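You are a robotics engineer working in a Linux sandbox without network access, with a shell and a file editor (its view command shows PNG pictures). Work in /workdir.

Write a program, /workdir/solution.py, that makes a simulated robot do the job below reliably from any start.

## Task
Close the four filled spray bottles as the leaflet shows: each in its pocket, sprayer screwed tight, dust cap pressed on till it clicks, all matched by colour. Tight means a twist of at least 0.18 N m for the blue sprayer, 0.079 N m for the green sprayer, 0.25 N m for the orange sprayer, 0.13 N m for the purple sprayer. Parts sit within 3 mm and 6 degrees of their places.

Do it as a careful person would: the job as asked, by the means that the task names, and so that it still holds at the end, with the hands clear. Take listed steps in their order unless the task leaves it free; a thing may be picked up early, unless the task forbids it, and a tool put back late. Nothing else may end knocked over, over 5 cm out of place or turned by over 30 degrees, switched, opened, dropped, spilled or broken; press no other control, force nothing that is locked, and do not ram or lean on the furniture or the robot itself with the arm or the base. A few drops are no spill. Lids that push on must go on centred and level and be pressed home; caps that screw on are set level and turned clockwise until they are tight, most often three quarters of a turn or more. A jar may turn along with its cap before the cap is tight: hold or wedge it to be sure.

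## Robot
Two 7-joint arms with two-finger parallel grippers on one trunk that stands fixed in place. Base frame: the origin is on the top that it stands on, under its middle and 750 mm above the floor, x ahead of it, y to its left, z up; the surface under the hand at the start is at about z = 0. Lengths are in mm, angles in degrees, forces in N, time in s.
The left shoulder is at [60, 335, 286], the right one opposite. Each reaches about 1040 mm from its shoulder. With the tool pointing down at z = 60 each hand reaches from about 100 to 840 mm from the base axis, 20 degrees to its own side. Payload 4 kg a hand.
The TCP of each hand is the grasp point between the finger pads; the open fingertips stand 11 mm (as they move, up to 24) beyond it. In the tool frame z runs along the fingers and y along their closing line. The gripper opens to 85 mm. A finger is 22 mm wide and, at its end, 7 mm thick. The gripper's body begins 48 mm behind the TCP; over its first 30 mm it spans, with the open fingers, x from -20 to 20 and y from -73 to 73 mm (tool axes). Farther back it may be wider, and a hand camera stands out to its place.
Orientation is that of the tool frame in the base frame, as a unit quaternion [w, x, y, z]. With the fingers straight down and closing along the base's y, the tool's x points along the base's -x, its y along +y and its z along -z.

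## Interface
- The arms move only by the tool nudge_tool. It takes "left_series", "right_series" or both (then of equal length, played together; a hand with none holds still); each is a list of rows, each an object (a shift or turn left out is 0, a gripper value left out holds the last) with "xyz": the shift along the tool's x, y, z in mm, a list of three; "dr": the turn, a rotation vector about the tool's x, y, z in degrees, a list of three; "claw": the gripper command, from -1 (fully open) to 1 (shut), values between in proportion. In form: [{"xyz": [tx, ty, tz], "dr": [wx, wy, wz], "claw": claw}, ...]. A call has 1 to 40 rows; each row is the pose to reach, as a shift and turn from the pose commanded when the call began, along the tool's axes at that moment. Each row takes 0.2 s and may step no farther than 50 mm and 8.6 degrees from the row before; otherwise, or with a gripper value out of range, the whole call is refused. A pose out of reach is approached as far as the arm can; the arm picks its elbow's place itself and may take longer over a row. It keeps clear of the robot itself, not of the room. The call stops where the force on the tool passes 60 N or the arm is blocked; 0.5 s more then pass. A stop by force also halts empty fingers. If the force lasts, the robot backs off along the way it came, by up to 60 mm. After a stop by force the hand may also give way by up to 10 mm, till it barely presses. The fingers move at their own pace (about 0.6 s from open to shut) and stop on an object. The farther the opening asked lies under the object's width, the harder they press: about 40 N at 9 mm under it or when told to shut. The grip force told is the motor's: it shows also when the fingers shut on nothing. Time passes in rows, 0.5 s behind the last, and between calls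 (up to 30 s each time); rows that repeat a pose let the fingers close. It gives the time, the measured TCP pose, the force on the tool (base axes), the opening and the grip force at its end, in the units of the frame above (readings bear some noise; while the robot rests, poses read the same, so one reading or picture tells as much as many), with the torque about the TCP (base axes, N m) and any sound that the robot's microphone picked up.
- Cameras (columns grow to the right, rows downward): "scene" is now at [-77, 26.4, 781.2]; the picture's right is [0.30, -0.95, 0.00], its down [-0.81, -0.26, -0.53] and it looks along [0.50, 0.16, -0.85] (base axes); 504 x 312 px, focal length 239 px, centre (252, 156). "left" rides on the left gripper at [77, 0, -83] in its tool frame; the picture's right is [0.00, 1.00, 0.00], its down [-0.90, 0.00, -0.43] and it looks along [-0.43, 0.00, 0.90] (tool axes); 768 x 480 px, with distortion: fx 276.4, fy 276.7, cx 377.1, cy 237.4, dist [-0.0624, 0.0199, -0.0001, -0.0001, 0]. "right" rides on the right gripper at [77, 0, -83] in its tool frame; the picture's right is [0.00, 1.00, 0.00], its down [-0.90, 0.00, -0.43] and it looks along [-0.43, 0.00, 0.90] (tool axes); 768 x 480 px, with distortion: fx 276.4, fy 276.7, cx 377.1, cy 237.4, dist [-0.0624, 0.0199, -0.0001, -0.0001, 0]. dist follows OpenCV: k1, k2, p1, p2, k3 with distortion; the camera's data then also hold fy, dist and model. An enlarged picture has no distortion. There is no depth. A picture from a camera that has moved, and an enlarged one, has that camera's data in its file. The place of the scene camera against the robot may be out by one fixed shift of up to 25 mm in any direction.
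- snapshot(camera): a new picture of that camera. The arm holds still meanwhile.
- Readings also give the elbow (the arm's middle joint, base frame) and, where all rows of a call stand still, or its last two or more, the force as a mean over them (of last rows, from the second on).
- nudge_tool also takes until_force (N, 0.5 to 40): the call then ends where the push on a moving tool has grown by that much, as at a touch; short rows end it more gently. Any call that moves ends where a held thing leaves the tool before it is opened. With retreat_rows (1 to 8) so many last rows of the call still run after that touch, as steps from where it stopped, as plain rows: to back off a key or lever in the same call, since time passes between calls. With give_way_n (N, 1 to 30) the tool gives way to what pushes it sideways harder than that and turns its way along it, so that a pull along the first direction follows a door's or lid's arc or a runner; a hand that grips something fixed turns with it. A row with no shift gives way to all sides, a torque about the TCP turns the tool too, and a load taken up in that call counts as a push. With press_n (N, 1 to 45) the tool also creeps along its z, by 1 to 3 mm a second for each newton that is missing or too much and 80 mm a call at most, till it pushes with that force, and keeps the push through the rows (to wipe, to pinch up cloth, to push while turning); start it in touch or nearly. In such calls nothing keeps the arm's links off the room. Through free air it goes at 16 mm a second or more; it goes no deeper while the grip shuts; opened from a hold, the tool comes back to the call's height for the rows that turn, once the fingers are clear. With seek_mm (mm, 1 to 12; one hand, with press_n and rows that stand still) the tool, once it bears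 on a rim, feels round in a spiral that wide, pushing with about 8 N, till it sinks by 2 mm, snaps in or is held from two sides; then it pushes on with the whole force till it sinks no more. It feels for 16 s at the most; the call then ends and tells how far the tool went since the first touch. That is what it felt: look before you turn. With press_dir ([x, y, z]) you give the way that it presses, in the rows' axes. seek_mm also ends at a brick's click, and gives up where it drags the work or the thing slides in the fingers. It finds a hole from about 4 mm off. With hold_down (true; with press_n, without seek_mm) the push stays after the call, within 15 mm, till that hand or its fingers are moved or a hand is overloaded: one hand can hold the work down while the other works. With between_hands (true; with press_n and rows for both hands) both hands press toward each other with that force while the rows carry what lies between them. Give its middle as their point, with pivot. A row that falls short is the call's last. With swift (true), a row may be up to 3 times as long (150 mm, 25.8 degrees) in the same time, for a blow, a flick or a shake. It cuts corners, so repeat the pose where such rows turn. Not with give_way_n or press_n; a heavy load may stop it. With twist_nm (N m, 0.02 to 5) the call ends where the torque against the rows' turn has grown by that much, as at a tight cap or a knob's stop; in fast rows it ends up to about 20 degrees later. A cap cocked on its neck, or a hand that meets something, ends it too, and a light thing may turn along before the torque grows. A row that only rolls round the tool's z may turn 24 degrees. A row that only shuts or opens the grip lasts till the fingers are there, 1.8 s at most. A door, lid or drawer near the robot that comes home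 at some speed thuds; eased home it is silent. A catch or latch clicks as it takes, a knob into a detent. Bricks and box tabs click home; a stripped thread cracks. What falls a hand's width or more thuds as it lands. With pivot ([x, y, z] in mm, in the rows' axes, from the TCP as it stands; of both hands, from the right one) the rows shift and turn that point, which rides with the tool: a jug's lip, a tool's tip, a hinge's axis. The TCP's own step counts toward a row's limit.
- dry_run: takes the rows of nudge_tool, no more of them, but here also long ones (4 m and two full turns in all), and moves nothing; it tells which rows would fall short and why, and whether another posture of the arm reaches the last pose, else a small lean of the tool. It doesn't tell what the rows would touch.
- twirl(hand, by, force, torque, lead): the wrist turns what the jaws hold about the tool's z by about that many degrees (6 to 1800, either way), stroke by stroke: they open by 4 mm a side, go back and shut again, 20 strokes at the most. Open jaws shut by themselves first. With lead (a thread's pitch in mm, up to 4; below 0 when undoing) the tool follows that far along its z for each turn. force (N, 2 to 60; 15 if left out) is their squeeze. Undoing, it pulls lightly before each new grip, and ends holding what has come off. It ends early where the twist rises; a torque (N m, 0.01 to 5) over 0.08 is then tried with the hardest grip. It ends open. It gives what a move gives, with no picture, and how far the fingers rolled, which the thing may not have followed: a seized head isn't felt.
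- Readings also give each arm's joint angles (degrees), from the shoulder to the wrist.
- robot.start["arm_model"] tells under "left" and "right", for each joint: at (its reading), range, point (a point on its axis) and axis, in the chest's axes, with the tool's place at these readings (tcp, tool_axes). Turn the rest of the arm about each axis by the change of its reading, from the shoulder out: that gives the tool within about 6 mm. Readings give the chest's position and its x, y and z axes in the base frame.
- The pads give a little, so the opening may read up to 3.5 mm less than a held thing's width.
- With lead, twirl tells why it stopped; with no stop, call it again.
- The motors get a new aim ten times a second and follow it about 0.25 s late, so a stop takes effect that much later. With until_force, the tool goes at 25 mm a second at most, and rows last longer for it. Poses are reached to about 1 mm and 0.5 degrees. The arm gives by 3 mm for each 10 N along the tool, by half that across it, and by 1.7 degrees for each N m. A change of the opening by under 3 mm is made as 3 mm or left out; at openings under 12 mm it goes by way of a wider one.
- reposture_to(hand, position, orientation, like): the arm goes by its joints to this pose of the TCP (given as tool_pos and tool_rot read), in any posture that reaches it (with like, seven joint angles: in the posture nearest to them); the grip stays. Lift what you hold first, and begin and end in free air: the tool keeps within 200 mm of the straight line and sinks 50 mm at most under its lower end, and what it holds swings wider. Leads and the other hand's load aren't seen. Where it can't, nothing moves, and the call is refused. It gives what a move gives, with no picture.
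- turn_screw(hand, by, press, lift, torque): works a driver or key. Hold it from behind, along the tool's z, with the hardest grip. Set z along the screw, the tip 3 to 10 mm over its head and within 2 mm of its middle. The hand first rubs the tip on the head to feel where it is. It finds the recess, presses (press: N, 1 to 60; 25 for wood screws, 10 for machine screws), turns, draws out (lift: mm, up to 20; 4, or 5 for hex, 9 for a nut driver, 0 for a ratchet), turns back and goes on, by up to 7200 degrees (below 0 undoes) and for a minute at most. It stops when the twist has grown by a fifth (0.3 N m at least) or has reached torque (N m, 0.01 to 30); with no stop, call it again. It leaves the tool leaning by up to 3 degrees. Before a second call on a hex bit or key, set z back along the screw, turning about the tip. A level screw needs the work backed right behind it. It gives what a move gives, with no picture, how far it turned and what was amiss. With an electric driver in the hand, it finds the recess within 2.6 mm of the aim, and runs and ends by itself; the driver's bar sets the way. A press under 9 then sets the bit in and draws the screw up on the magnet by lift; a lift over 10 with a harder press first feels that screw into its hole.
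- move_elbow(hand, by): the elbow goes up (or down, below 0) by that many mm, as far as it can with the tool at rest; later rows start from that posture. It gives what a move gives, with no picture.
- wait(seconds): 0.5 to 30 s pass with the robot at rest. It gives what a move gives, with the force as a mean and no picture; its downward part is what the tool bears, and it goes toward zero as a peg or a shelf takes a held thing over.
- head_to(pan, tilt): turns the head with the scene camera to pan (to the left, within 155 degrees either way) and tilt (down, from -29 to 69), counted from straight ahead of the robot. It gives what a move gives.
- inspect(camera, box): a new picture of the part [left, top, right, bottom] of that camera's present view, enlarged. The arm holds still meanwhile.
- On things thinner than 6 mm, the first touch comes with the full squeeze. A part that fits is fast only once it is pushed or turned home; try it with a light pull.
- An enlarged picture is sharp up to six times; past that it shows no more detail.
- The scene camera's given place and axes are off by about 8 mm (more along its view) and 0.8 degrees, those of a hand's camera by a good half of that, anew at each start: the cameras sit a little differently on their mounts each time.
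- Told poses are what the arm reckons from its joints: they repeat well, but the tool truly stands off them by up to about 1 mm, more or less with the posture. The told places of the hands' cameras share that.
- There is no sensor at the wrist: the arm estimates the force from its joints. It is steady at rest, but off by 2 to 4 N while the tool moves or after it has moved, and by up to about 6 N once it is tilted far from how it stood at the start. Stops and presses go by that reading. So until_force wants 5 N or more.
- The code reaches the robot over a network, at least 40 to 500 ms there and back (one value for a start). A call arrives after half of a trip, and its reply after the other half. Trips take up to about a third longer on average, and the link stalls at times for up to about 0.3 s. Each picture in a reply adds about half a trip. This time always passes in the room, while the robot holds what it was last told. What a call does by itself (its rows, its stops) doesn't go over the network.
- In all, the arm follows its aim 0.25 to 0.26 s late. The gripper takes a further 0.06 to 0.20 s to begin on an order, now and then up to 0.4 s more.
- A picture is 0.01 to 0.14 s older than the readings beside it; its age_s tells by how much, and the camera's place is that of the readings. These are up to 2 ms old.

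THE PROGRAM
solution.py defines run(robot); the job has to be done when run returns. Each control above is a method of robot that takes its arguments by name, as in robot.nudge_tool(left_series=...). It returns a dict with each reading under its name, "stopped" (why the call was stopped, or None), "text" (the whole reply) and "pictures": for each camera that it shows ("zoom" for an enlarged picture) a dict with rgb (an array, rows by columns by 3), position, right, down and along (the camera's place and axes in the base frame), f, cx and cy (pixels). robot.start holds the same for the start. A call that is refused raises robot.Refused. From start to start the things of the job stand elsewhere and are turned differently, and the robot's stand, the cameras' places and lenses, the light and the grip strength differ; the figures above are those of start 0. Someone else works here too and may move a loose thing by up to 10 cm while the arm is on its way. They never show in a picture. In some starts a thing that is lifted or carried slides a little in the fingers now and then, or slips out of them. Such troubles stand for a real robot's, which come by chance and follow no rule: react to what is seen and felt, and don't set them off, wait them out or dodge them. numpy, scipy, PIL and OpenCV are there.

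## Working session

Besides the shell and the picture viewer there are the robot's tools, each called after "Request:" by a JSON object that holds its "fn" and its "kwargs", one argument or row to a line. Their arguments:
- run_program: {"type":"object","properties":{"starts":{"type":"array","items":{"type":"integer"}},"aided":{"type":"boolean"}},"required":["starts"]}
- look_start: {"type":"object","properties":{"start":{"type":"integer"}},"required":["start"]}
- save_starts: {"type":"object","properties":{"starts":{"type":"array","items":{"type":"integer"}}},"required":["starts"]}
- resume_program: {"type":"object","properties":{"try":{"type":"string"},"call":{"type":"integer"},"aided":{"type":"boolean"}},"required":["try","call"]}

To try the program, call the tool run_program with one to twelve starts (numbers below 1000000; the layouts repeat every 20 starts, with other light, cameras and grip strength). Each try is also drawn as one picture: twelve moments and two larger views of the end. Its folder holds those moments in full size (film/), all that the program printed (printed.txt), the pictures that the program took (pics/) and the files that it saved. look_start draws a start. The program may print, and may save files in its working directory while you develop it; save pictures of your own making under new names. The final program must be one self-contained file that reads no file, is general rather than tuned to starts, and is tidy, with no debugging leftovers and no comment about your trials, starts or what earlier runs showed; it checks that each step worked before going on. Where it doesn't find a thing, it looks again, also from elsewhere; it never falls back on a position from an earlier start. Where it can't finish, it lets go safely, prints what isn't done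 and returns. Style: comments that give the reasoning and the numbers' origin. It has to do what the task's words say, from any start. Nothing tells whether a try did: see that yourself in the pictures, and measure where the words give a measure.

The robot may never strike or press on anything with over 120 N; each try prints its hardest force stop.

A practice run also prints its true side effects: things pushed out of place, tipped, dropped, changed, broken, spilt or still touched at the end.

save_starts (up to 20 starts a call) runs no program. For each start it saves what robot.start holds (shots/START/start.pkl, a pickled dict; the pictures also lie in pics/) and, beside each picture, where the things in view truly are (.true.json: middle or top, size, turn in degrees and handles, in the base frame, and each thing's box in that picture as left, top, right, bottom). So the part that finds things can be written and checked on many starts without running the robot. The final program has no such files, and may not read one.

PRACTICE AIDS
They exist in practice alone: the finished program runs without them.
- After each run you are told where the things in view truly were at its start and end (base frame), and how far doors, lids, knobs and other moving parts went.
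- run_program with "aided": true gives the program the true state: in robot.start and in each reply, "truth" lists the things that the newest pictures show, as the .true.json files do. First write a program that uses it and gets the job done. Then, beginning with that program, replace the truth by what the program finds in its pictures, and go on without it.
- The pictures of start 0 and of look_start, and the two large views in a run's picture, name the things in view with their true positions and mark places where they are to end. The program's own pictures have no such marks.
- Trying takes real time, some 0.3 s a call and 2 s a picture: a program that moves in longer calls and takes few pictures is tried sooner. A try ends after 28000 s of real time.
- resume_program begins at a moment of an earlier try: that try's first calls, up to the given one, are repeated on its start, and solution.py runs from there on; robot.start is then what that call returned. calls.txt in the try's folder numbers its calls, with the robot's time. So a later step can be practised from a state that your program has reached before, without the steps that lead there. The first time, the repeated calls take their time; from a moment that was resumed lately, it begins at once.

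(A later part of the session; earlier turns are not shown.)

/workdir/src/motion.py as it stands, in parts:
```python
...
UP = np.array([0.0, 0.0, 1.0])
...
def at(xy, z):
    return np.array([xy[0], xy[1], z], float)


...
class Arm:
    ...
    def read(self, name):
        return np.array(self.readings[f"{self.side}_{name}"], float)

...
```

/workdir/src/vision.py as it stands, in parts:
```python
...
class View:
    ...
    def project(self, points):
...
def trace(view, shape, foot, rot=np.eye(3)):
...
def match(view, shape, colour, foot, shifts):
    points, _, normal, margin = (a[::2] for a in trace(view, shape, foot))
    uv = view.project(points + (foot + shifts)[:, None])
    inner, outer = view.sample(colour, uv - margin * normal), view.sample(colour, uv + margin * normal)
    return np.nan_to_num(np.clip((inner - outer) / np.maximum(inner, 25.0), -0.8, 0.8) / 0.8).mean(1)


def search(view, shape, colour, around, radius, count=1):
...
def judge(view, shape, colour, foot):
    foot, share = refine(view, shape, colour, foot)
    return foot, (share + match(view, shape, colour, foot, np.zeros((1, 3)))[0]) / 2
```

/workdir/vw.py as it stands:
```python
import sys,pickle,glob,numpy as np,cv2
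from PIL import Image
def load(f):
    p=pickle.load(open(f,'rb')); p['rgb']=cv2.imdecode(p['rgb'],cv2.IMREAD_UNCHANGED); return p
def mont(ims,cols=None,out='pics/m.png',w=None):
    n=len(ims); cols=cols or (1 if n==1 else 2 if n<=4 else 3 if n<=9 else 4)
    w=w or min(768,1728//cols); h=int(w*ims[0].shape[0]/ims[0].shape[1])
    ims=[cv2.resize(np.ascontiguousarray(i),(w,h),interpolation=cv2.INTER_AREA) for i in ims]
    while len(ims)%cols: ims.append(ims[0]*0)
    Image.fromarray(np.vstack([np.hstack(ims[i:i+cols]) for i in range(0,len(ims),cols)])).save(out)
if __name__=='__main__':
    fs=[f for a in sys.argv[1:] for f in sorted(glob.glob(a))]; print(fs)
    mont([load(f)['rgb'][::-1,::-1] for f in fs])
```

View /workdir/pics/m.png

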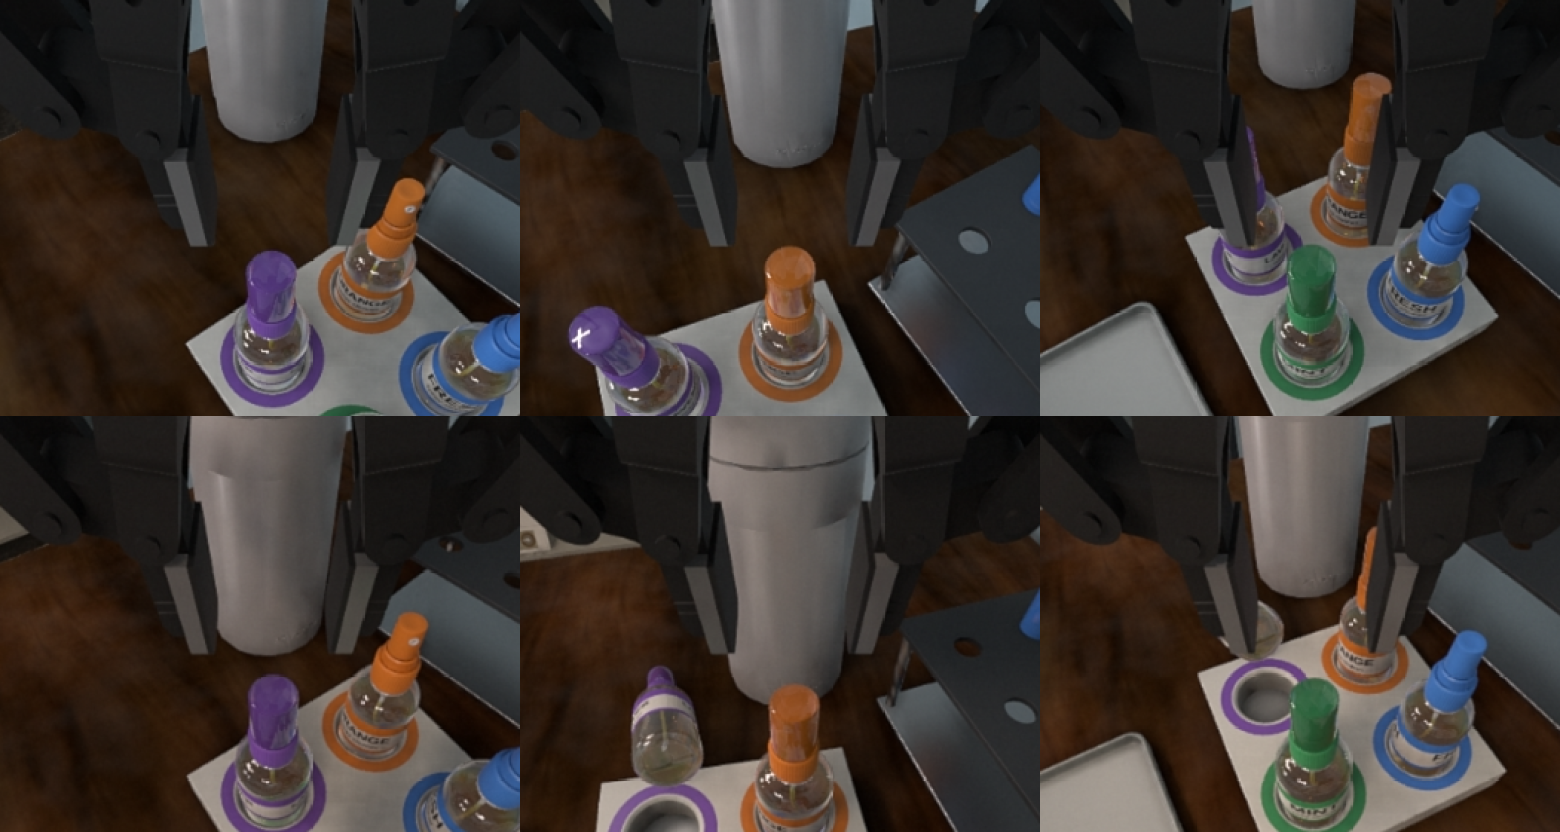

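```bash
cd /workdir/runs; cat > ../tw.py <<'E'
import re,glob,sys
for d in sorted(glob.glob(sys.argv[1]+'_*')):
    L=open(d+'/log.txt').read().split('\n')
    rows={};side='';y0={}
    for i,l in enumerate(L):
        m=re.search(r'\] ([lr]) n',l)
        if m: side=m.group(1)
        m=re.match(r'YAW (\w+) \((.*), (\d+)\) (\S+)',l)
        if m and m.group(4)!='None':
            c=m.group(1); a=float(m.group(4))
            if c not in y0: y0[c]=a; continue
            if c in rows and rows[c]: rows[c][-1]+=f"/{(a-y0[c])%360+360:.0f}/t{m.group(3)}"
        m=re.match(r'TWIST (\w+) (\S+) (\S+) \[(.*)\]',l)
        if m:
            F=[float(x) for x in m.group(4).split()]
            rows.setdefault(m.group(1),[]).append(f"{side if not rows.get(m.group(1)) else ''}{float(m.group(3)):.2f}"+(f"/F{(F[0]**2+F[1]**2)**.5:.0f}" if float(m.group(2)) else ''))
        m=re.match(r'STROKE (\w+) (\d)',l)
        if m and rows.get(m.group(1)): rows[m.group(1)].append('|')
        if 'crack' in l: print('CRACK',l)
    for c,r in rows.items():
        if c in sys.argv[2:]: print(d[4:],c[:2],' '.join(r)[:int(420)])
E
python3 ../tw.py 022 green purple blue | cut -c1-260
```

```text
start0 gr r0.12/450/t2 0.02/449/t2 0.12/F4/450/t2 0.12/F4/449/t2 |
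start0 pu r0.26/450/t2 0.19/449/t2 |
start0 bl r0.47/450/t3 0.29/450/t2 |
start14 gr r0.23/451/t2 0.18/451/t2 |
start14 pu r0.26/451/t2 0.20/451/t2 |
start14 bl r-0.06/685/t6 0.05/693/t6 -0.00/F7/701/t2 -0.04/F5/709/t2 0.10/F5/717/t3 0.09/F3/366/t3 0.06/F2/375/t4 0.03/F3/383/t4 0.08/F4/392/t5 0.05/F3/402/t5 0.11/F4/411/t6 | 0.33/450/t2 0.46/450/t2 |
start15 gr r0.14/450/t2 0.30/451/t1 |
start15 pu r0.30/450/t2 0.28/450/t2 |
start15 bl r0.40/450/t3 0.37/450/t2 |
start16 gr r0.23/449/t2 0.26/450/t2 |
start16 pu r0.33/450/t2 0.29/451/t2 |
start16 bl r0.36/450/t3 0.30/450/t2 0.18/F4/449/t1 0.21/F6/450/t1 0.23/F6/449/t2 0.33/F4/449/t2 0.18/F5/449/t3 0.21/F3/450/t3 0.17/F4/450/t3 0.26/F3/450/t3 0.37/F2/450/t3 |
start17 gr r0.29/450/t1 0.29/450/t1 |
start17 pu r0.07/450/t1 0.22/450/t1 -0.07/F3/451/t1 0.14/F2/450/t2 0.05/F3/450/t2 0.05/F2/450/t3 0.13/F2/450/t3 0.16/F2/450/t3 -0.01/F0/450/t4 0.09/F1/450/t4 0.00/F0/450/t4 | 0.11/450/t2 0.09/450/t2 0.12/F4/450/t1 0.05/F4/450/t2 0.15/F3/450/t2 -0.02/F3/450/t3 
start17 bl r0.33/450/t2 0.43/450/t1 |
start19 gr r0.06/450/t2 0.23/450/t2 |
start19 pu r0.20/450/t1 0.25/450/t1 |
start19 bl r0.32/450/t3 0.36/450/t2 0.24/F6/450/t1 0.12/F6/450/t1 0.16/F5/450/t1 0.23/F6/451/t2 0.25/F3/450/t2 0.06/F5/450/t3 0.05/F3/450/t3 0.17/F2/450/t3 0.15/F2/450/t2 | 0.24/451/t2 0.22/451/t2 0.17/F7/450/t1 0.18/F4/451/t1 0.11/F5/451/t1 0.19/F4/450/t1 0.2
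start27 bl l0.16/450/t2 0.27/450/t2 0.06/F2/450/t1 0.15/F2/450/t1 0.37/F1/450/t2 0.30/F0/449/t3 0.23/F2/450/t4 0.32/F1/450/t5 0.18/F2/450/t6 0.56/F2/450/t7 |
start27 gr r0.17/450/t2 0.04/451/t2 |
start3 gr r0.06/451/t2 0.19/450/t2 |
start3 pu r0.22/450/t2 0.34/450/t2 |
start3 bl r0.26/451/t2 0.19/451/t2 0.10/F5/450/t1 0.22/F4/450/t1 0.23/F4/450/t1 0.27/F5/450/t2 0.16/F5/450/t3 0.04/F4/450/t3 0.12/F3/450/t3/450/t0 0.30/450/t2 0.47/450/t2 |
start33 bl l0.14/449/t2 0.36/450/t2 0.23/F6/450/t0 0.12/F5/450/t1 0.02/F8/449/t1 0.19/F8/450/t2 0.21/F5/450/t4 0.21/F7/450/t4 0.32/F4/450/t6 0.51/F5/449/t7 |
start33 gr r0.21/450/t2 0.15/450/t2 |
start33 pu r0.20/451/t2 0.24/450/t2 |
start38 gr r0.24/450/t2 0.03/451/t2 |
start38 pu r0.28/451/t2 0.17/450/t2 |
start38 bl r0.31/450/t3 0.21/449/t3 0.23/F6/450/t1 0.04/F5/450/t1 0.14/F4/450/t1 0.14/F5/450/t1 0.11/F5/450/t2 0.16/F5/450/t2 0.16/F3/450/t2 0.10/F2/450/t2 0.02/F0/450/t1 | 0.37/450/t2 0.27/450/t2 0.07/F6/449/t1 0.13/F5/450/t1 0.22/F5/450/t1 0.20/F4/450/t2 0.0
start5 bl r0.31/449/t2 0.19/450/t2 -0.04/F7/449/t1 -0.06/F7/450/t1 0.13/F5/450/t1 0.16/F5/450/t2 0.03/F5/450/t2 0.03/F4/450/t2 0.01/F5/450/t3 0.18/F3/450/t3 0.03/F2/450/t2 | 0.49/449/t2 0.30/449/t3 |
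start8 bl l0.31/448/t2 0.25/450/t2 0.06/F2/450/t1 0.05/F5/450/t1 0.24/F3/450/t2 0.36/F3/451/t3 0.14/F3/450/t4 0.27/F2/450/t6 0.24/F4/450/t7 0.40/F3/450/t8 0.54/F3/451/t8 |
start8 gr r0.13/450/t2 0.05/450/t2 |
start8 pu r0.22/451/t2 0.26/451/t1 |
```

```bash
cd /workdir/runs; python3 ../tw.py 022 orange | sed 's#/F[0-9]*##g' | cut -c1-330; awk '/PIC .* screw_orange/{f=1} f{print} /SETBACK/{if(f) exit}' 022_start8/log.txt | cut -c1-250 | grep -v YAW | sed "s/'pivot': \[[^]]*\]//" | tail -24
```

```text
start0 or r0.29/442/t2 0.29/442/t2 0.13/442/t0 0.17/442/t1 0.21/442/t1 0.12/441/t1 0.36/442/t2 0.11/442/t2 0.10/442/t2 0.10/442/t2 0.10/442/t1 | 0.42/444/t2 0.42/444/t2 0.09/444/t0 0.14/444/t1 0.31/444/t2 0.23/444/t2 0.11/444/t2 0.12/444/t2 0.26/444/t1 0.08/444/t2 0.12/444/t1 | 0.41/444/t2 0.29/444/t3 0.16/444/t1 0.20/443/t1 0.0
start14 or r0.32/444/t2 0.46/444/t3 0.25/445/t1 0.29/445/t0 0.29/444/t1 0.14/444/t1 0.23/444/t1 0.09/444/t1 0.21/445/t1 0.06/445/t1 0.17/444/t1 | 0.47/444/t2 0.47/445/t2 0.11/445/t1 0.13/445/t1 0.28/445/t2 0.16/445/t1 0.18/445/t1 0.15/445/t1 0.24/445/t1 0.15/444/t1 0.31/445/t1 | 0.24/445/t3 0.24/445/t3 0.27/445/t1 0.31/445/t1 0.
start15 or r0.45/442/t3 0.29/442/t3 0.32/442/t0 0.07/442/t1 0.16/442/t1 0.18/443/t1 0.10/442/t2 0.12/442/t2 0.12/443/t2 0.19/442/t1 0.11/443/t2 | 0.25/443/t2 0.21/443/t2 0.13/442/t1 0.15/442/t1 0.20/443/t1 0.11/442/t2 0.28/442/t2 0.25/442/t2 0.21/443/t2 0.09/442/t1 0.22/442/t1 | 0.36/442/t2 0.28/443/t3 0.14/442/t1 0.08/443/t1 -0
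start16 or r0.35/441/t2 0.28/441/t2 0.29/441/t1 0.29/441/t1 0.05/441/t2 0.14/441/t2 0.14/441/t2 0.04/441/t3 0.08/441/t3 0.09/441/t3 0.17/441/t3 | 0.19/441/t2 0.18/441/t2 0.23/441/t1 0.16/441/t1 0.13/441/t2 0.09/441/t2 0.23/441/t2 0.19/441/t3 0.29/441/t3 0.17/441/t3 0.20/441/t3 | 0.32/441/t2 0.34/441/t2 0.14/441/t1 0.18/441/t1 0.
start17 or r0.27/442/t2 0.32/443/t3 0.20/442/t1 0.21/442/t1 0.22/442/t1 0.21/442/t1 0.18/442/t2 0.22/442/t2 0.38/443/t2 0.05/442/t2 0.27/442/t1 | 0.41/443/t2 0.38/443/t2 0.17/444/t0 0.28/444/t1 0.08/444/t2 0.24/444/t2 0.14/444/t2 0.18/444/t2 0.08/444/t2 0.17/443/t2 0.10/443/t1 | 0.21/444/t2 0.48/444/t2 0.26/444/t1 -0.01/444/t1 0
start19 or r0.30/441/t3 0.41/442/t2 0.20/443/t1 0.34/443/t1 0.20/442/t1 0.35/443/t2 0.14/443/t2 0.13/442/t2 0.14/442/t2 0.22/443/t2 0.20/442/t2 | 0.17/442/t2 0.25/443/t2 0.20/442/t1 0.13/443/t1 0.07/443/t2 0.24/443/t2 0.31/443/t2 0.23/443/t3 0.15/443/t3 0.30/443/t3 0.17/443/t3 | 0.36/442/t2 0.35/443/t2 0.28/443/t1 0.25/442/t1 0.
start27 or r0.29/443/t2 0.31/443/t2 0.18/444/t1 0.17/443/t1 0.23/443/t1 0.14/443/t2 0.26/443/t2 0.10/443/t3 0.13/443/t3 0.14/443/t3/443/t0 0.38/445/t3 0.14/445/t2 0.38/445/t1 0.12/445/t1 0.08/445/t1 0.19/445/t2 0.24/445/t2 0.11/445/t2 0.21/445/t2 0.20/445/t2 0.19/445/t2 | 0.25/445/t2 0.33/445/t2 0.03/445/t1 0.22/445/t1 0.36/445/
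start3 or r0.41/441/t3 0.18/442/t2 0.17/442/t1 0.26/442/t1 0.11/442/t1 0.08/443/t1 0.21/442/t2 0.02/443/t2 -0.05/442/t2 0.04/442/t2 0.10/442/t2 | 0.12/442/t2 0.27/443/t2 0.23/442/t1 -0.00/442/t1 0.08/442/t2 0.27/442/t2 0.10/442/t2 0.04/443/t2 -0.17/443/t2 0.08/442/t1 0.08/443/t1 | 0.23/443/t2 -0.05/442/t3 -0.12/443/t1 0.12/442/t
start33 or r0.14/443/t3 0.24/444/t2 0.21/443/t1 0.13/443/t1 0.13/443/t1 -0.04/443/t2 0.18/444/t2 0.21/443/t3 0.26/443/t2 0.30/444/t2/443/t0 0.10/444/t2 0.12/444/t2 -0.03/444/t1 0.08/444/t1 -0.01/444/t2 -0.14/444/t2 -0.07/443/t2 0.06/444/t2 0.07/444/t2 -0.08/444/t2 -0.11/443/t2 | 0.16/444/t2 0.25/444/t2 0.02/444/t1 0.00/444/t1 0.
start38 or r0.33/442/t2 0.26/443/t3 0.09/442/t0 0.07/442/t1 0.11/442/t1 0.03/443/t1 0.08/442/t1 0.02/442/t2 0.09/442/t1 0.12/442/t1 0.15/442/t1 | 0.36/442/t2 0.31/442/t2 0.22/442/t1 0.18/442/t1 0.19/442/t2 0.04/442/t1 0.19/442/t2 0.04/442/t2 0.13/442/t2 -0.08/442/t2 0.11/442/t1 | 0.16/442/t2 0.28/443/t3 0.13/442/t1 0.25/443/t1 0
start5 or r0.15/717/t2 0.12/366/t2 0.02/375/t0 -0.08/384/t1 0.06/393/t1 -0.01/401/t2 -0.01/410/t2 -0.20/419/t2 0.05/428/t2 0.04/435/t2 0.13/437/t1 | 0.21/444/t3 0.34/445/t2 0.28/444/t1 0.05/445/t1 0.25/445/t1 0.10/444/t2 0.34/444/t2 0.09/444/t2 0.14/444/t2 0.05/444/t2 0.11/444/t1 | 0.47/446/t2 0.30/446/t2 0.37/446/t1 0.06/446/t1
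start8 or r0.27/443/t2 0.27/443/t3 0.16/443/t0 0.13/443/t1 0.11/443/t1 0.21/442/t2 0.24/442/t2 0.38/443/t2 0.10/443/t2/443/t0 0.27/445/t3 0.47/446/t2 0.21/446/t1 0.31/445/t1 0.18/445/t2 0.45/445/t2 0.33/445/t2 0.32/445/t3 0.22/445/t3 0.13/445/t3 0.17/445/t2 | 0.39/446/t3 0.36/445/t2 0.21/445/t1 0.29/445/t1 0.19/445/t2 0.35/445/t
ELBOW right [212.9   3.  492. ]
  [680] r n3  [266.0, 308.5, 125.7] h95 l-0 j [66, 61, -20, 41, 17, 80, 16] F [-2.7, 1.1, -0.8] Tz 0.03 w 28.1 0.1 ey 3 
  [682] r n1  [265.9, 308.7, 127.1] h95 l-0 j [66, 61, -20, 41, 17, 80, 16] F [-3.5, 2.2, 2.9] Tz 0.03 w 16.8 42.3 ey 3 
  [686] r n9 {'press_n': 45.0} [268.0, 311.8, 126.2] h11 l-1 j [71, 60, -3, 42, 3, 78, -63] F [-2.3, -10.9, 42.9] Tz 0.27 w 16.8 42.7 ey 12 
  [687] r n2 {'press_n': 45.0, } [267.2, 311.1, 126.0] h1 l-0 j [72, 60, -2, 42, 1, 78, -71] F [-5.6, -10.4, 47.1] Tz 0.25 w 16.8 42.8 ey 12 
TWIST orange 0.0 0.27 [ -5.6 -10.4  47.1] z 126.0
  [689] r n2 {'press_n': 45.0, } [267.3, 311.1, 125.9] h-7 l0 j [72, 60, 0, 41, 0, 78, -79] F [-4.3, -11.5, 45.2] Tz 0.25 w 16.8 42.7 ey 14 
TWIST orange 0.0 0.27 [ -4.3 -11.5  45.2] z 125.9
  [691] r n3 {'press_n': 45.0, } [265.1, 306.5, 125.4] h-17 l-0 j [73, 55, 2, 52, -2, 69, -88] F [-1.5, -4.1, 41.2] Tz 0.13 w 16.8 43.3 ey -1 
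TWIST orange 4.0 0.16 [-1.5 -4.1 41.2] z 125.4
  [693] r n2 {'press_n': 45.0, } [264.8, 305.7, 125.6] h-26 l1 j [74, 54, 4, 54, -4, 67, -96] F [-2.7, -3.8, 46.3] Tz 0.09 w 16.8 42.5 ey -4 
TWIST orange 4.8 0.13 [-2.7 -3.8 46.3] z 125.6
  [695] r n2 {'press_n': 45.0, } [264.1, 304.0, 125.7] h-35 l2 j [74, 53, 6, 57, -6, 64, -104] F [-2.1, -1.7, 43.6] Tz 0.06 w 16.8 42.5 ey -7 
TWIST orange 5.6 0.11 [-2.1 -1.7 43.6] z 125.7
  [697] r n2 {'press_n': 45.0, } [264.0, 303.0, 125.8] h-43 l3 j [75, 52, 8, 59, -8, 62, -111] F [-1.3, -3.2, 48.0] Tz 0.19 w 16.8 42.9 ey -9 
TWIST orange 6.4 0.21 [-1.3 -3.2 48. ] z 125.8
  [699] r n2 {'press_n': 45.0, } [263.9, 302.6, 125.8] h-52 l5 j [76, 52, 10, 60, -10, 61, -119] F [-2.9, -1.9, 44.4] Tz 0.2 w 16.8 43.1 ey -11 
TWIST orange 7.2 0.24 [-2.9 -1.9 44.4] z 125.8
  [701] r n2 {'press_n': 45.0, } [262.9, 302.0, 125.7] h-61 l6 j [77, 51, 12, 62, -12, 59, -127] F [-2.7, -2.4, 45.6] Tz 0.35 w 16.8 42.7 ey -13 
TWIST orange 8.0 0.38 [-2.7 -2.4 45.6] z 125.7
  [703] r n2 {'press_n': 45.0, } [262.6, 300.3, 125.8] h-70 l9 j [78, 50, 14, 65, -14, 56, -134] F [-1.9, -0.9, 43.9] Tz 0.08 w 16.8 42.7 ey -16 
TWIST orange 8.8 0.1 [-1.9 -0.9 43.9] z 125.8
  [706] r n2 {'press_n': 45.0, } [262.3, 299.8, 126.3] h-79 l10 j [80, 49, 16, 66, -16, 55, -141] F [-1.7, 0.8, 3.2] Tz -0.08 w 16.8 43.0 ey -16 ['stopped in row 2 (right hand): the arm was blocked; the commanded
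SETBACK the {} sprayer screwed tight orange stopped in row 2 (right hand): the arm was blocked; the commanded pose is now the measured one
```

```bash
cd /workdir/runs; f(){ sed "s/'pivot': \[[^]]*\]//; s/ j \[[^]]*\]//" | cut -c1-150; }; awk '/PIC .* screw_blue/{f=1} f{print} /TWIST/{if(f) exit}' 022_start14/log.txt | f; awk '/PIC .* screw_orange/{f=1} f{print} /TWIST/{if(f) exit}' 022_start5/log.txt | f | head -12; grep -h "was blocked" 022_*/log.txt | grep -v SETBACK | sed "s/'pivot': \[[^]]*\]//" | cut -c1-175 | awk 'NR%3==1'
```

```text
PIC 71 screw_blue
FIND sprayer blue [261.5 258.9  88.7] 0.99 err [-0.5  0.9 -0.1]
YAW blue ([262.0, 258.0, 52.0], 0) 65.0 None
  [555] r n6  [261.4, 258.5, 128.8] h95 l-0 F [1.6, 0.5, -1.6] Tz 0.09 w 28.4 0.0 ey -29 
  [556] r n1  [261.1, 258.6, 130.1] h95 l-0 F [0.3, 1.4, -2.1] Tz 0.01 w 16.8 34.6 ey -29 
  [563] r n13 {'press_n': 28.0} [262.6, 261.0, 128.3] h-90 l0 F [-1.5, -4.7, 26.1] Tz 0.06 w 16.8 35.0 ey 8 
  [564] r n5 {'press_n': 2.0} [262.1, 259.3, 128.5] h-90 l0 F [0.8, -0.3, 2.4] Tz 0.05 w 16.8 34.8 ey 7 
  [566] r n1  [262.3, 259.0, 128.4] h-90 l0 F [1.3, 0.5, -1.7] Tz 0.01 w 28.4 0.0 ey 7 
STROKE blue 0 False 0.0 [0.01 0.01]
  [570] r n9  [262.1, 259.2, 125.9] h95 l-0 F [2.3, -2.0, -2.7] Tz 0.04 w 28.4 0.1 ey -49 
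ELBOW right [206.1 -31.  543. ]
  [573] r n3  [261.5, 258.8, 127.8] h95 l0 F [2.8, 1.7, -0.1] Tz 0.04 w 28.4 0.1 ey -31 
  [574] r n1  [261.3, 258.7, 128.2] h95 l0 F [0.9, 0.3, 1.6] Tz -0.06 w 16.3 34.7 ey -31 
  [581] r n13 {'press_n': 28.0} [262.3, 260.8, 126.5] h-90 l0 F [-1.3, -7.2, 26.8] Tz 0.08 w 16.3 34.5 ey 5 
  [582] r n5 {'press_n': 2.0} [261.7, 260.0, 126.5] h-90 l0 F [1.6, 0.6, 1.6] Tz 0.08 w 16.3 34.6 ey 4 
  [583] r n1  [262.3, 258.8, 125.7] h-90 l0 F [0.3, 0.1, 0.3] Tz 0.08 w 28.4 0.3 ey 3 
STROKE blue 1 True 0.0 [ 0.01  0.01 -0.06  0.08]
  [587] r n9  [262.4, 259.3, 127.0] h95 l-0 F [1.2, 0.2, 4.3] Tz 0.07 w 28.7 0.4 ey -49 
ELBOW right [219.  -34.9 541.1]
  [590] r n3  [261.9, 259.5, 126.8] h95 l0 F [3.9, -0.1, 3.5] Tz -0.01 w 28.7 0.5 ey -34 
  [592] r n1  [260.8, 259.6, 129.1] h95 l-0 F [1.1, -1.9, 7.0] Tz 0.05 w 16.8 35.0 ey -35 
  [595] r n9 {'press_n': 45.0} [264.2, 262.7, 128.0] h10 l-1 F [0.3, -7.6, 45.3] Tz -0.01 w 16.8 34.8 ey -18 
  [596] r n2 {'press_n': 45.0, } [263.2, 262.0, 128.0] h1 l-1 F [-0.9, -10.8, 45.5] Tz -0.06 w 16.8 34.9 ey -17 
TWIST blue 0.0 -0.06 [ -0.9 -10.8  45.5] z 128.0
PIC 84 screw_orange
FIND sprayer orange [264.8 259.7  88.7] 0.92 err [ 0.8  1.7 -0.1]
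YAW orange ([264.0, 258.0, 52.0], 0) 172.0 [302.0, 220.0, 15.0]
  [563] r n6  [265.0, 259.2, 129.2] h95 l0 F [0.5, 1.2, -2.3] Tz 0.26 w 28.4 0.0 ey -30 
  [564] r n1  [264.8, 259.4, 130.3] h95 l-0 F [-1.0, -0.4, 1.8] Tz 0.15 w 16.7 37.4 ey -31 
  [571] r n13 {'press_n': 28.0} [266.7, 261.7, 128.4] h-90 l0 F [-1.2, -6.6, 26.5] Tz 0.11 w 16.7 37.8 ey 5 
  [572] r n5 {'press_n': 2.0} [266.1, 260.0, 128.3] h-90 l0 F [0.6, 0.9, 2.4] Tz 0.09 w 16.7 38.3 ey 5 
  [574] r n1  [265.8, 259.6, 127.8] h-90 l-0 F [-0.6, -0.6, 1.3] Tz 0.16 w 28.4 0.0 ey 6 
STROKE orange 0 False 0.0 [0.15 0.16]
  [577] r n9  [266.1, 259.3, 128.6] h95 l-0 F [-0.1, -3.1, 1.9] Tz 0.08 w 28.4 0.4 ey -50 
ELBOW right [197.9 -29.  545. ]
  [581] r n3  [265.5, 259.4, 128.6] h95 l-0 F [0.6, -1.8, 2.4] Tz 0.2 w 28.4 0.9 ey -29 
  [1053] l n9  [245.4, 314.9, 228.8] h-2 l2 j [-84, 31, -117, 130, 27, 70, -46] F [0.1, -1.5, -1.7] Tz -0.06 w 84.8 0.0 ey 541 ['the left upper arm leant on something, up to 2
  [1102] r n2 {'press_n': 45.0, } [260.7, 298.7, 126.1] h-88 l11 j [83, 49, 23, 69, -22, 54, -146] F [-1.3, -1.7, 3.6] Tz -0.19 w 16.5 45.1 ey -13 ['stopped in row 2 (right ha
  [603] r n2 {'press_n': 45.0, } [261.1, 299.0, 126.3] h-88 l12 j [88, 50, 32, 70, -31, 55, -141] F [-1.6, -1.5, 2.1] Tz -0.2 w 16.8 38.2 ey -5 ['stopped in row 2 (right hand)
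  [724] r n2 {'press_n': 45.0, } [260.2, 299.7, 126.6] h-79 l10 j [86, 51, 30, 68, -29, 57, -134] F [-2.7, -1.5, 3.3] Tz -0.3 w 16.8 37.6 ey -4 ['stopped in row 2 (right hand)
  [830] r n2 {'press_n': 45.0, } [262.2, 299.2, 125.9] h-88 l12 j [85, 50, 26, 69, -26, 55, -144] F [-2.5, 0.7, 1.6] Tz -0.12 w 16.3 42.9 ey -10 ['stopped in row 2 (right hand
```

```bash
cd /workdir/runs; grep -B12 -m1 "upper arm leant" 022_start14/log.txt | grep -v "^FIND" | cut -c1-190; for d in 022_*; do echo -n "$d:"; grep -E "\] l n" $d/log.txt | sed 's/.* ey \([-0-9]*\).*/\1/' | sort -n | tail -1 | tr '\n' ' '; done; echo; echo; awk '/PIC .* survey_bottle/{f=1} f{print} /PIC .* relocate/{n++; if(n==2) exit}' 022_start5/log.txt | grep -E "^(FIND|PIC|SETB|BLOCK|INHAND|HOP)" | cut -c1-140 | tail -22
```

```text
BLOCK 4 [222.6 222.4  30. ] [ 0.4 -0.   0. ] 0.0
SETBACK the {} cap pressed on purple the sprayer is not to be seen
  [1037] l n3  [185.6, 185.1, 209.9] h-50 l6 j [-41, 16, -103, 129, 17, 62, -22] F [0.2, -1.2, -4.2] Tz -0.06 w 20.4 20.6 ey 414 
ELBOW left [107.1 398.  698.9]
  [1041] l n9  [172.5, 186.3, 210.0] h-4 l6 j [-64, 12, -116, 132, 8, 58, -53] F [-1.5, -1.7, -2.8] Tz -0.02 w 20.4 20.0 ey 411 
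  [1043] l n6 {'until_force': 6} [172.6, 186.3, 186.8] h-4 l6 j [-62, 6, -109, 134, 3, 52, -44] F [-0.8, -2.0, -2.0] Tz 0.0 w 20.4 19.9 ey 373 
  [1046] l n14 {'until_force': 6} [172.0, 186.5, 137.9] h-4 l6 j [-76, -12, -107, 140, -21, 43, -11] F [-1.9, -1.5, -3.6] Tz -0.1 w 20.4 20.6 ey 244 
  [1047] l n1  [172.0, 186.4, 138.0] h-4 l6 j [-76, -12, -107, 140, -21, 43, -11] F [-1.9, -1.4, -2.9] Tz -0.09 w 34.3 0.0 ey 244 
  [1049] l n4  [172.2, 186.1, 195.6] h-4 l6 j [-58, 10, -109, 133, 6, 55, -50] F [1.3, -2.2, -0.6] Tz -0.04 w 34.3 0.1 ey 395 
PIC 189 setback
  [1051] l n2  [172.2, 186.1, 195.6] h-4 l6 j [-58, 10, -109, 133, 6, 55, -50] F [1.2, -2.2, -0.6] Tz -0.02 w 34.3 0.0 ey 395 
  [1053] l n9  [245.4, 314.9, 228.8] h-2 l2 j [-84, 31, -117, 130, 27, 70, -46] F [0.1, -1.5, -1.7] Tz -0.06 w 84.8 0.0 ey 541 ['the left upper arm leant on something, up to 26 N', 'stopped 
022_start0:404 022_start14:541 022_start15:473 022_start16:466 022_start17:465 022_start19:371 022_start27:432 022_start3:493 022_start33:482 022_start38:409 022_start5:385 022_start8:518 

FIND bottle orange [303.4 -12.    4. ] 0.93 err [0.4 0.  0.2]
PIC 20 gripped_bottle_orange
INHAND bottle orange False 0.0 0.95 [ 0.1  0.9 -0. ] err [1.2 0.1 0.2]
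PIC 21 lifted_bottle_orange
INHAND bottle orange True (np.float64(-0.5), np.float64(-2.0), np.float64(0.98)) 0.95 [ 0.2 -0.5 -0. ] err [0.2 0.3 0. ]
FIND bottle green [395.2  58.4   4. ] 0.63 err [1.2 1.4 0.2]
FIND bottle purple
PIC 22 over_bottle_orange
INHAND bottle orange True (np.float64(-0.2), np.float64(-2.0), np.float64(0.93)) 0.93 [ 0.1  0.1 -0. ] err [-0.   0.7 -0.2]
HOP bottle orange [-0.47 -0.4  -0.  ] 8.4
PIC 23 seated_orange
FIND bottle orange [264.4 258.8   8. ] 0.9 err [-0.6  0.8  0.2]
PIC 24 hover_bottle_purple
FIND bottle purple
SETBACK the {} bottle into its pocket purple the bottle is not where it was
PIC 25 setback
PIC 26 relocate_bottle_purple
FIND bottle purple
FIND bottle purple
FIND bottle purple
FIND bottle purple
PIC 27 relocate_bottle_purple
```

```bash
cd /workdir; python3 - <<'E'
from vw import *
fs=sorted(glob.glob('runs/022_start5/*.pkl'))
sel=[f for f in fs if any(k in f for k in ('survey_bottle','hover_bottle_purple','relocate_bottle_purple'))][:6]
print(sel)
mont([load(f)['rgb'][::-1,::-1] for f in sel],3,w=560)
E
```

```text
['runs/022_start5/010_survey_bottle.pkl', 'runs/022_start5/011_survey_bottle.pkl', 'runs/022_start5/012_survey_bottle.pkl', 'runs/022_start5/013_survey_bottle.pkl', 'runs/022_start5/024_hover_bottle_purple.pkl', 'runs/022_start5/026_relocate_bottle_purple.pkl']
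```

View /workdir/pics/m.png

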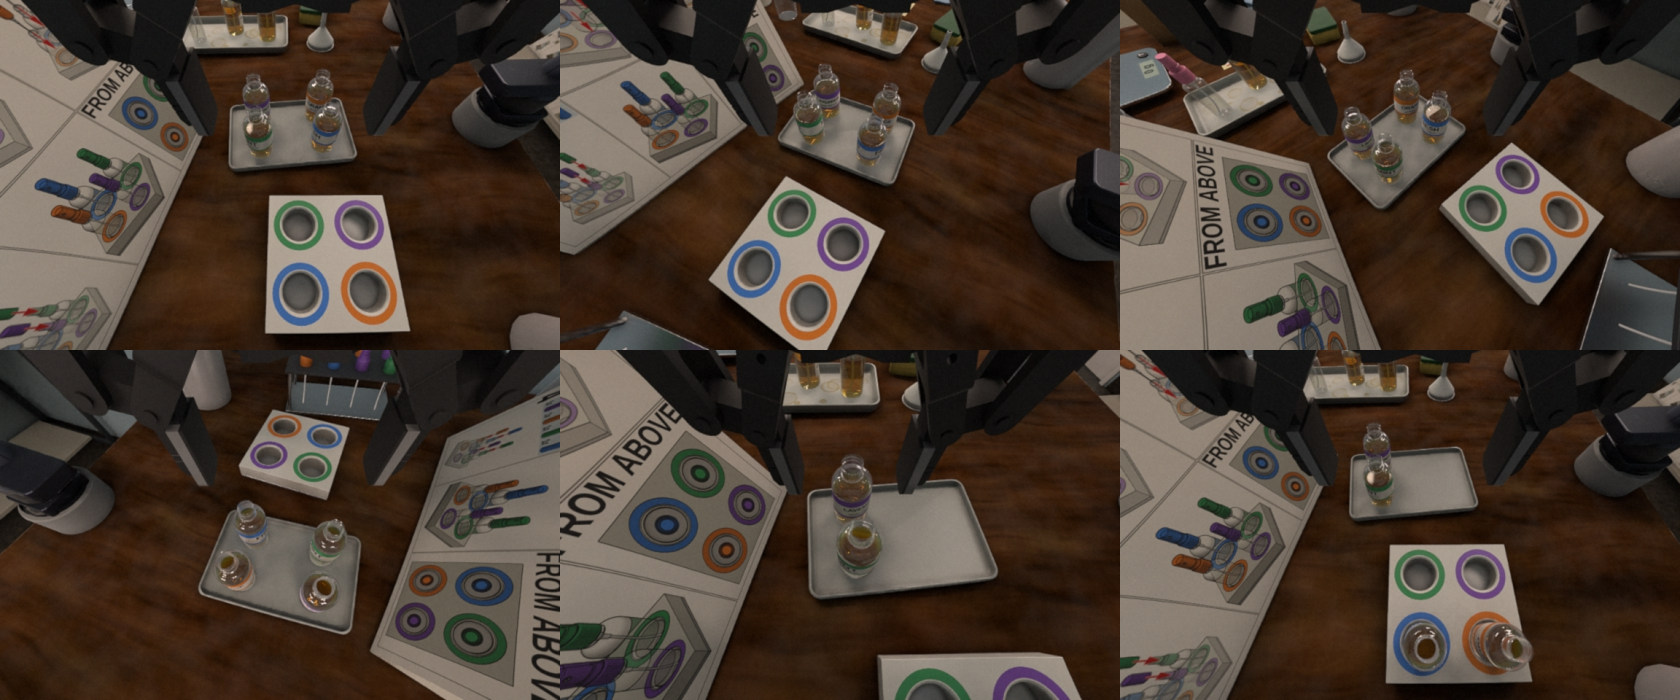

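```bash
cd /workdir; cat > ev.py <<'E'
import glob,sys,re,pickle,numpy as np,cv2
exec(open('src/motion.py').read()); exec(open('src/vision.py').read())
np.set_printoptions(suppress=True,precision=2,linewidth=200)
BOT={'blue':'fresh','green':'mint','orange':'orange','purple':'lavender'}
def load(f):
    p=pickle.load(open(f,'rb')); p['rgb']=cv2.imdecode(p['rgb'],cv2.IMREAD_UNCHANGED); return p
def true(p,kind,c):
    n,h={'bottle':(BOT[c]+' cleaner bottle',44.2),'sprayer':(c+' sprayer',-24.8),'cap':(c+' dust cap',14.2)}[kind]
    for t in p['truth'] or []:
        if t['name']==n: return np.array(t['centre'])-h*UP
def whites(d):
    out={}
    for f in sorted(glob.glob(d+'/*calib.pkl')):
        p=load(f); v=View(p,p['tool'][1],np.zeros(6))
        b=[t for t in p['truth'] if t['name']=='capping block']
        if not b: continue
        uv=v.project(at(b[0]['centre'],30)+np.mgrid[-8:9:4,-8:9:4,:1].reshape(3,-1).T).round().astype(int)
        out.setdefault(p['side'],[]).append(np.median(v.rgb[uv[:,1],uv[:,0]],0))
    return out
if __name__=='__main__':
    for d in sorted(glob.glob('runs/02[12]_*')):
        w=whites(d); print(d[5:],*[(s[0],np.median(x,0).round().astype(int).tolist(),np.array(x).mean(1).round().astype(int).tolist()) for s,x in w.items()])
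E
python3 ev.py
```

```text
021_start1 ('r', [133, 139, 142], [133, 148, 140, 135]) ('l', [156, 162, 168], [149, 161, 169, 162])
021_start10 ('r', [159, 169, 175], [176, 175, 160, 157]) ('l', [192, 201, 205], [197, 212, 202, 180])
021_start11 ('r', [142, 145, 146], [142, 145, 144, 148]) ('l', [156, 164, 165], [165, 180, 150, 159])
021_start12 ('r', [174, 172, 166], [160, 171, 170, 177]) ('l', [152, 157, 155], [156, 173, 154, 151])
021_start13 ('r', [172, 176, 172], [183, 189, 164, 162]) ('l', [158, 164, 164], [164, 152, 162, 162])
021_start14 ('r', [160, 160, 147], [170, 160, 152, 147]) ('l', [185, 189, 183], [181, 193, 191, 180])
021_start18 ('r', [146, 161, 166], [148, 167, 162, 154]) ('l', [156, 163, 160], [162, 168, 156, 146])
021_start2 ('r', [182, 179, 181], [181, 182, 170, 179]) ('l', [161, 172, 180], [185, 166, 169, 173])
021_start4 ('r', [158, 168, 165], [171, 167, 146, 161]) ('l', [149, 153, 149], [164, 143, 151, 149])
021_start6 ('r', [166, 172, 173], [175, 163, 174, 167]) ('l', [155, 165, 166], [158, 177, 163, 161])
021_start7 ('r', [146, 149, 155], [156, 156, 144, 144]) ('l', [145, 150, 151], [151, 156, 146, 133])
021_start9 ('r', [170, 166, 164], [179, 164, 151, 170]) ('l', [134, 141, 144], [150, 141, 137, 139])
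022_start0 ('r', [165, 175, 176], [163, 179, 169, 175]) ('l', [166, 167, 163], [178, 161, 167, 164])
022_start14 ('r', [164, 164, 151], [170, 160, 160, 157]) ('l', [190, 193, 187], [193, 187, 201, 177])
022_start15 ('r', [185, 188, 188], [204, 193, 173, 181]) ('l', [180, 184, 184], [174, 191, 186, 179])
022_start16 ('r', [155, 160, 160], [166, 167, 151, 145]) ('l', [158, 169, 171], [176, 175, 157, 151])
022_start17 ('r', [157, 168, 174], [165, 185, 167, 163]) ('l', [165, 166, 164], [171, 154, 166, 164])
022_start19 ('r', [142, 150, 148], [151, 149, 141, 143]) ('l', [154, 157, 153], [154, 156, 146, 162])
022_start27 ('r', [175, 182, 180], [178, 181, 165, 180]) ('l', [165, 167, 166], [163, 166, 166, 170])
022_start3 ('r', [168, 169, 168], [174, 170, 163, 167]) ('l', [179, 191, 198], [204, 183, 192, 187])
022_start33 ('r', [166, 162, 155], [169, 180, 154, 149]) ('l', [158, 157, 148], [158, 156, 153, 153])
022_start38 ('r', [165, 168, 161], [169, 196, 161, 157]) ('l', [180, 168, 157], [165, 157, 176, 171])
022_start5 ('r', [166, 155, 142], [145, 163, 156, 152]) ('l', [166, 163, 153], [159, 162, 148, 165])
022_start8 ('r', [167, 168, 159], [170, 173, 147, 159]) ('l', [157, 162, 156], [170, 151, 165, 148])
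```

```bash
cd /workdir; cat > ev2.py <<'E'
exec(open('ev.py').read().split("if __name__")[0])
import collections
from multiprocessing import Pool
def one(d):
    W={s:np.median(x,0) for s,x in whites(d).items()}; res=[]
    for f in sorted(glob.glob(d+'/*.pkl')):
        m=re.search(r'\d+_(survey_bottle|hover_bottle|seated|near_sprayer)_?(\w*)\.pkl',f)
        if not m: continue
        p=load(f)
        for c in ([m.group(2)] if m.group(2) else BOT):
            t=true(p,'bottle',c)
            if t is None: continue
            q=[]
            for wb in (0,1):
                pp=dict(p); pp['rgb']=p['rgb']*(165/W[p['side']] if wb else 1)
                v=View(pp,p['tool'][1],p['mount']); foot,qq=judge(v,band,c,t); q.append(qq)
            _,uv,n,mg=trace(v,band,foot); px=(uv-mg*n).round().astype(int); ok=(px>=0).all(1)&(px<(768,480)).all(1)
            if not ok.any(): continue
            r,g,b=np.median(v.rgb[px[ok,1],px[ok,0]],0); ch=(r-(g+b)/2)+0.866j*(g-b)
            res.append((f[5:],m.group(1),c,*q,abs(ch),np.degrees(np.angle(ch))%360))
    return res
with Pool(2) as P: R=sum(P.map(one,sorted(glob.glob('runs/02[12]_*'))),[])
for k in ('survey_bottle','hover_bottle','seated','near_sprayer'):
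    for c in BOT:
        a=np.array([r[3:] for r in R if r[1]==k and r[2]==c])
        print(k,c,len(a),'raw',np.percentile(a[:,0],[0,10,50]),'wb',np.percentile(a[:,1],[0,10,50]),'chroma',np.percentile(a[:,2],[0,10,50]).round(),'hue',np.percentile(a[:,3],[2,50,98]).round())
for r in R:
    if r[4]<0.72 and r[1]!='survey_bottle': print(r[0],np.round(r[3:],2))
E
time python3 ev2.py
```

```text
survey_bottle blue 26 raw [0.86 0.92 0.98] wb [0.96 0.98 0.99] chroma [44. 51. 56.] hue [216. 218. 219.]
survey_bottle green 26 raw [0.28 0.49 0.94] wb [0.81 0.88 0.94] chroma [21. 25. 28.] hue [138. 146. 149.]
survey_bottle orange 26 raw [0.68 0.81 0.91] wb [0.8  0.83 0.89] chroma [38. 38. 46.] hue [23. 26. 29.]
survey_bottle purple 26 raw [0.   0.5  0.88] wb [0.32 0.81 0.89] chroma [14. 28. 32.] hue [257. 260. 267.]
hover_bottle blue 23 raw [0.82 0.97 0.99] wb [0.96 0.98 0.99] chroma [53. 54. 57.] hue [216. 217. 218.]
hover_bottle green 23 raw [0.51 0.79 0.89] wb [0.77 0.8  0.93] chroma [23. 26. 29.] hue [142. 146. 149.]
hover_bottle orange 23 raw [0.92 0.93 0.95] wb [0.91 0.94 0.95] chroma [52. 54. 59.] hue [27. 29. 30.]
hover_bottle purple 25 raw [0.53 0.91 0.94] wb [0.94 0.95 0.97] chroma [31. 35. 37.] hue [258. 261. 264.]
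seated blue 23 raw [0.88 0.96 0.99] wb [0.94 0.98 0.99] chroma [42. 44. 50.] hue [216. 218. 220.]
seated green 22 raw [0.79 0.84 0.92] wb [0.85 0.9  0.95] chroma [23. 25. 27.] hue [144. 148. 152.]
seated orange 23 raw [0.9  0.95 0.97] wb [0.93 0.95 0.96] chroma [41. 43. 47.] hue [26. 27. 30.]
seated purple 23 raw [0.75 0.9  0.95] wb [0.9  0.95 0.98] chroma [25. 30. 33.] hue [259. 262. 266.]
near_sprayer blue 24 raw [0.88 0.91 0.96] wb [0.92 0.94 0.97] chroma [57. 59. 66.] hue [216. 218. 220.]
near_sprayer green 22 raw [0.52 0.88 0.93] wb [0.85 0.89 0.97] chroma [34. 36. 41.] hue [138. 141. 146.]
near_sprayer orange 23 raw [0.93 0.95 0.99] wb [0.94 0.95 0.98] chroma [55. 58. 64.] hue [23. 24. 28.]
near_sprayer purple 22 raw [0.73 0.94 0.97] wb [0.94 0.95 0.97] chroma [38. 45. 50.] hue [261. 264. 267.]
real	0m28.067s
user	0m34.804s
sys	0m10.692s
```

```bash
cd /workdir/runs; f(){ sed "s/'pivot': \[[^]]*\]//; s/ j \[[^]]*\]//; s/np.float64//g" | cut -c1-170; }; grep -B6 -m1 "SETBACK the {} bottle" 022_start27/log.txt | f | head -6;  grep -m1 RELOC 022_start27/log.txt; grep -B7 -m1 "SETBACK the {} sprayer onto" 022_start27/log.txt | f| head -7; echo; awk '/PIC .* gripped_bottle_purple/{f=1} f{print} /PIC .* survey_sprayer/{if(f) exit}' 022_start14/log.txt | grep -v "^  \[" | grep -vE "^FIND bottle purple$|^PIC" | f | head -24; cd ..; python3 - <<'E'
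exec(open('ev.py').read().split("if __name__")[0])
from vw import mont
fs=sorted(glob.glob('runs/022_start27/*.pkl'))
sel=[f for f in fs if any(k in f for k in ('gripped_sprayer_purple','relocate_sprayer_purple'))][:3]
sel+=[f for f in sorted(glob.glob('runs/022_start14/*.pkl')) if any(k in f for k in ('over_bottle_purple','seated_purple'))][:3]
for f in sel:
    p=load(f); print(f,[(t['centre'],t.get('tilt'),t['yaw']) for t in p['truth'] if t['name']==('purple sprayer' if '27' in f else 'lavender cleaner bottle')])
mont([load(f)['rgb'][::-1,::-1][40:400,96:672] for f in sel],3,w=540)
E
```

```text
  [205] r n4  [422.2, 33.4, 126.4] h90 l-0 F [1.4, 1.2, 1.0] Tz -0.16 w 54.5 0.0 ey -127 
  [208] r n8 {'until_force': 8} [422.5, 33.8, 65.6] h90 l-0 F [0.9, 0.0, 1.7] Tz 0.14 w 54.5 0.0 ey -103 
  [210] r n1  [422.6, 33.9, 66.1] h90 l-0 F [0.4, -0.5, 1.9] Tz 0.01 w 38.8 37.6 ey -103 
PIC 27 gripped_bottle_purple
INHAND bottle purple False 0.0 0.95 [0.  0.6 0. ] err [ 0.2 -1.2  0.2]
  [212] r n5  [422.4, 34.3, 104.1] h90 l0 F [0.2, 0.2, -0.6] Tz -0.1 w 29.5 0.1 ey -116 ['stopped in row 5 (right hand): the held thing left the tool; the commanded pose 
RELOCATED bottle purple [424.31  33.72   4.  ] [ 1.3 -2.3  0.2]
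  [324] l n3  [358.6, 455.0, 143.9] h19 l-0 F [-0.6, 0.4, 0.7] Tz 0.09 w 38.8 0.2 ey 393 
  [326] l n5 {'until_force': 8} [358.6, 456.0, 108.8] h19 l-0 F [0.8, 0.3, 0.5] Tz 0.02 w 38.8 0.1 ey 407 
  [328] l n1  [358.6, 456.1, 109.1] h18 l-0 F [0.8, -1.1, 1.2] Tz 0.03 w 22.0 45.2 ey 405 
PIC 43 gripped_sprayer_purple
INHAND sprayer purple False 0.0 0.67 [-1.2 -0.3  0. ] err [-1.   0.9  0.2]
  [330] l n3  [358.7, 456.5, 144.3] h19 l-0 F [0.4, -0.9, -0.6] Tz -0.01 w 22.0 44.3 ey 392 
  [332] l n5  [357.2, 458.4, 188.7] h19 l-0 F [-0.4, 0.5, -0.4] Tz 0.01 w 9.5 0.1 ey 376 ['stopped in row 5 (left hand): the held thing left the tool; the commanded pose 

INHAND bottle purple False 0.0 0.66 [-0.2  0.2 -0. ] err [-0.7 -0.2  0.2]
INHAND bottle purple True ((-2.2), (-3.0), (0.68)) 0.75 [-0.  -0.   2.2] err [-0.8 -0.2 -1.9]
INHAND bottle purple True ((-0.4), (-1.0), (0.75)) 0.73 [ 0.1 -1.  -0. ] err [-2.3 -0.5 -2.9]
RING purple [184.8 184.1  30. ] 0.65 [0.4 0.1 0. ]
HOP bottle purple [-0.26 -0.59 -0.  ] 5.8
SETBACK the {} bottle into its pocket purple the bottle does not stand in its pocket
FIND bottle purple [183.1 182.8   0. ] 0.71 err [-3.9 -0.2 -7.8]
FIND bottle purple [185.6 184.4   8. ] 0.69 err [-1.4  1.4  0.2]
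FIND bottle purple [179.2 184.5   0. ] 0.82 err [-7.8  1.5 -7.8]
FIND bottle purple [182.4 184.5   4. ] 0.82 err [-4.6  1.5 -3.8]
FIND bottle purple [185.5 184.5   8. ] 0.8 err [-1.5  1.5  0.2]
RELOCATED bottle purple [185.56 184.45   8.  ] [-1.4  1.5  0.2]
FIND bottle purple [185.3 183.4   8. ] 0.78 err [-1.7  0.4  0.2]
INHAND bottle purple False 0.0 0.55 [-0.  -0.4  0. ] err [-1.8  0.5  0.2]
INHAND bottle purple True ((-1.3), (-2.0), (0.75)) 0.59 [ 0.2  0.3 -0. ] err [-1.5  0.3  0.2]
INHAND bottle purple True ((0.4), (0.0), (0.8)) 0.7 [-0.6 -0.3 -0. ] err [-1.4  0.2 -0.6]
RING purple [185.  184.1  30. ] 0.67 [0.6 0.1 0. ]
HOP bottle purple [0.18 0.03 0.  ] 25.9
HOP bottle purple [ 0.34 -0.55 -0.  ] 27.9
HOP bottle purple [ 0.25  0.31 -0.  ] 8.0
FIND bottle purple [184.7 183.    8. ] 0.82 err [-1.3  0.   0.2]
runs/022_start27/043_gripped_sprayer_purple.pkl [([358.0, 455.0, 57.0], 0, -71.0)]
runs/022_start27/045_relocate_sprayer_purple.pkl [([343.0, 463.0, 64.0], 34, -59.0)]
runs/022_start27/046_relocate_sprayer_purple.pkl [([343.0, 463.0, 64.0], 34, -59.0)]
runs/022_start14/027_hover_bottle_purple.pkl [([245.0, 408.0, 57.0], 0, -94.0)]
runs/022_start14/030_over_bottle_purple.pkl [([187.0, 185.0, 88.0], 1, 74.0)]
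runs/022_start14/031_seated_purple.pkl [([187.0, 183.0, 52.0], 0, 74.0)]
```

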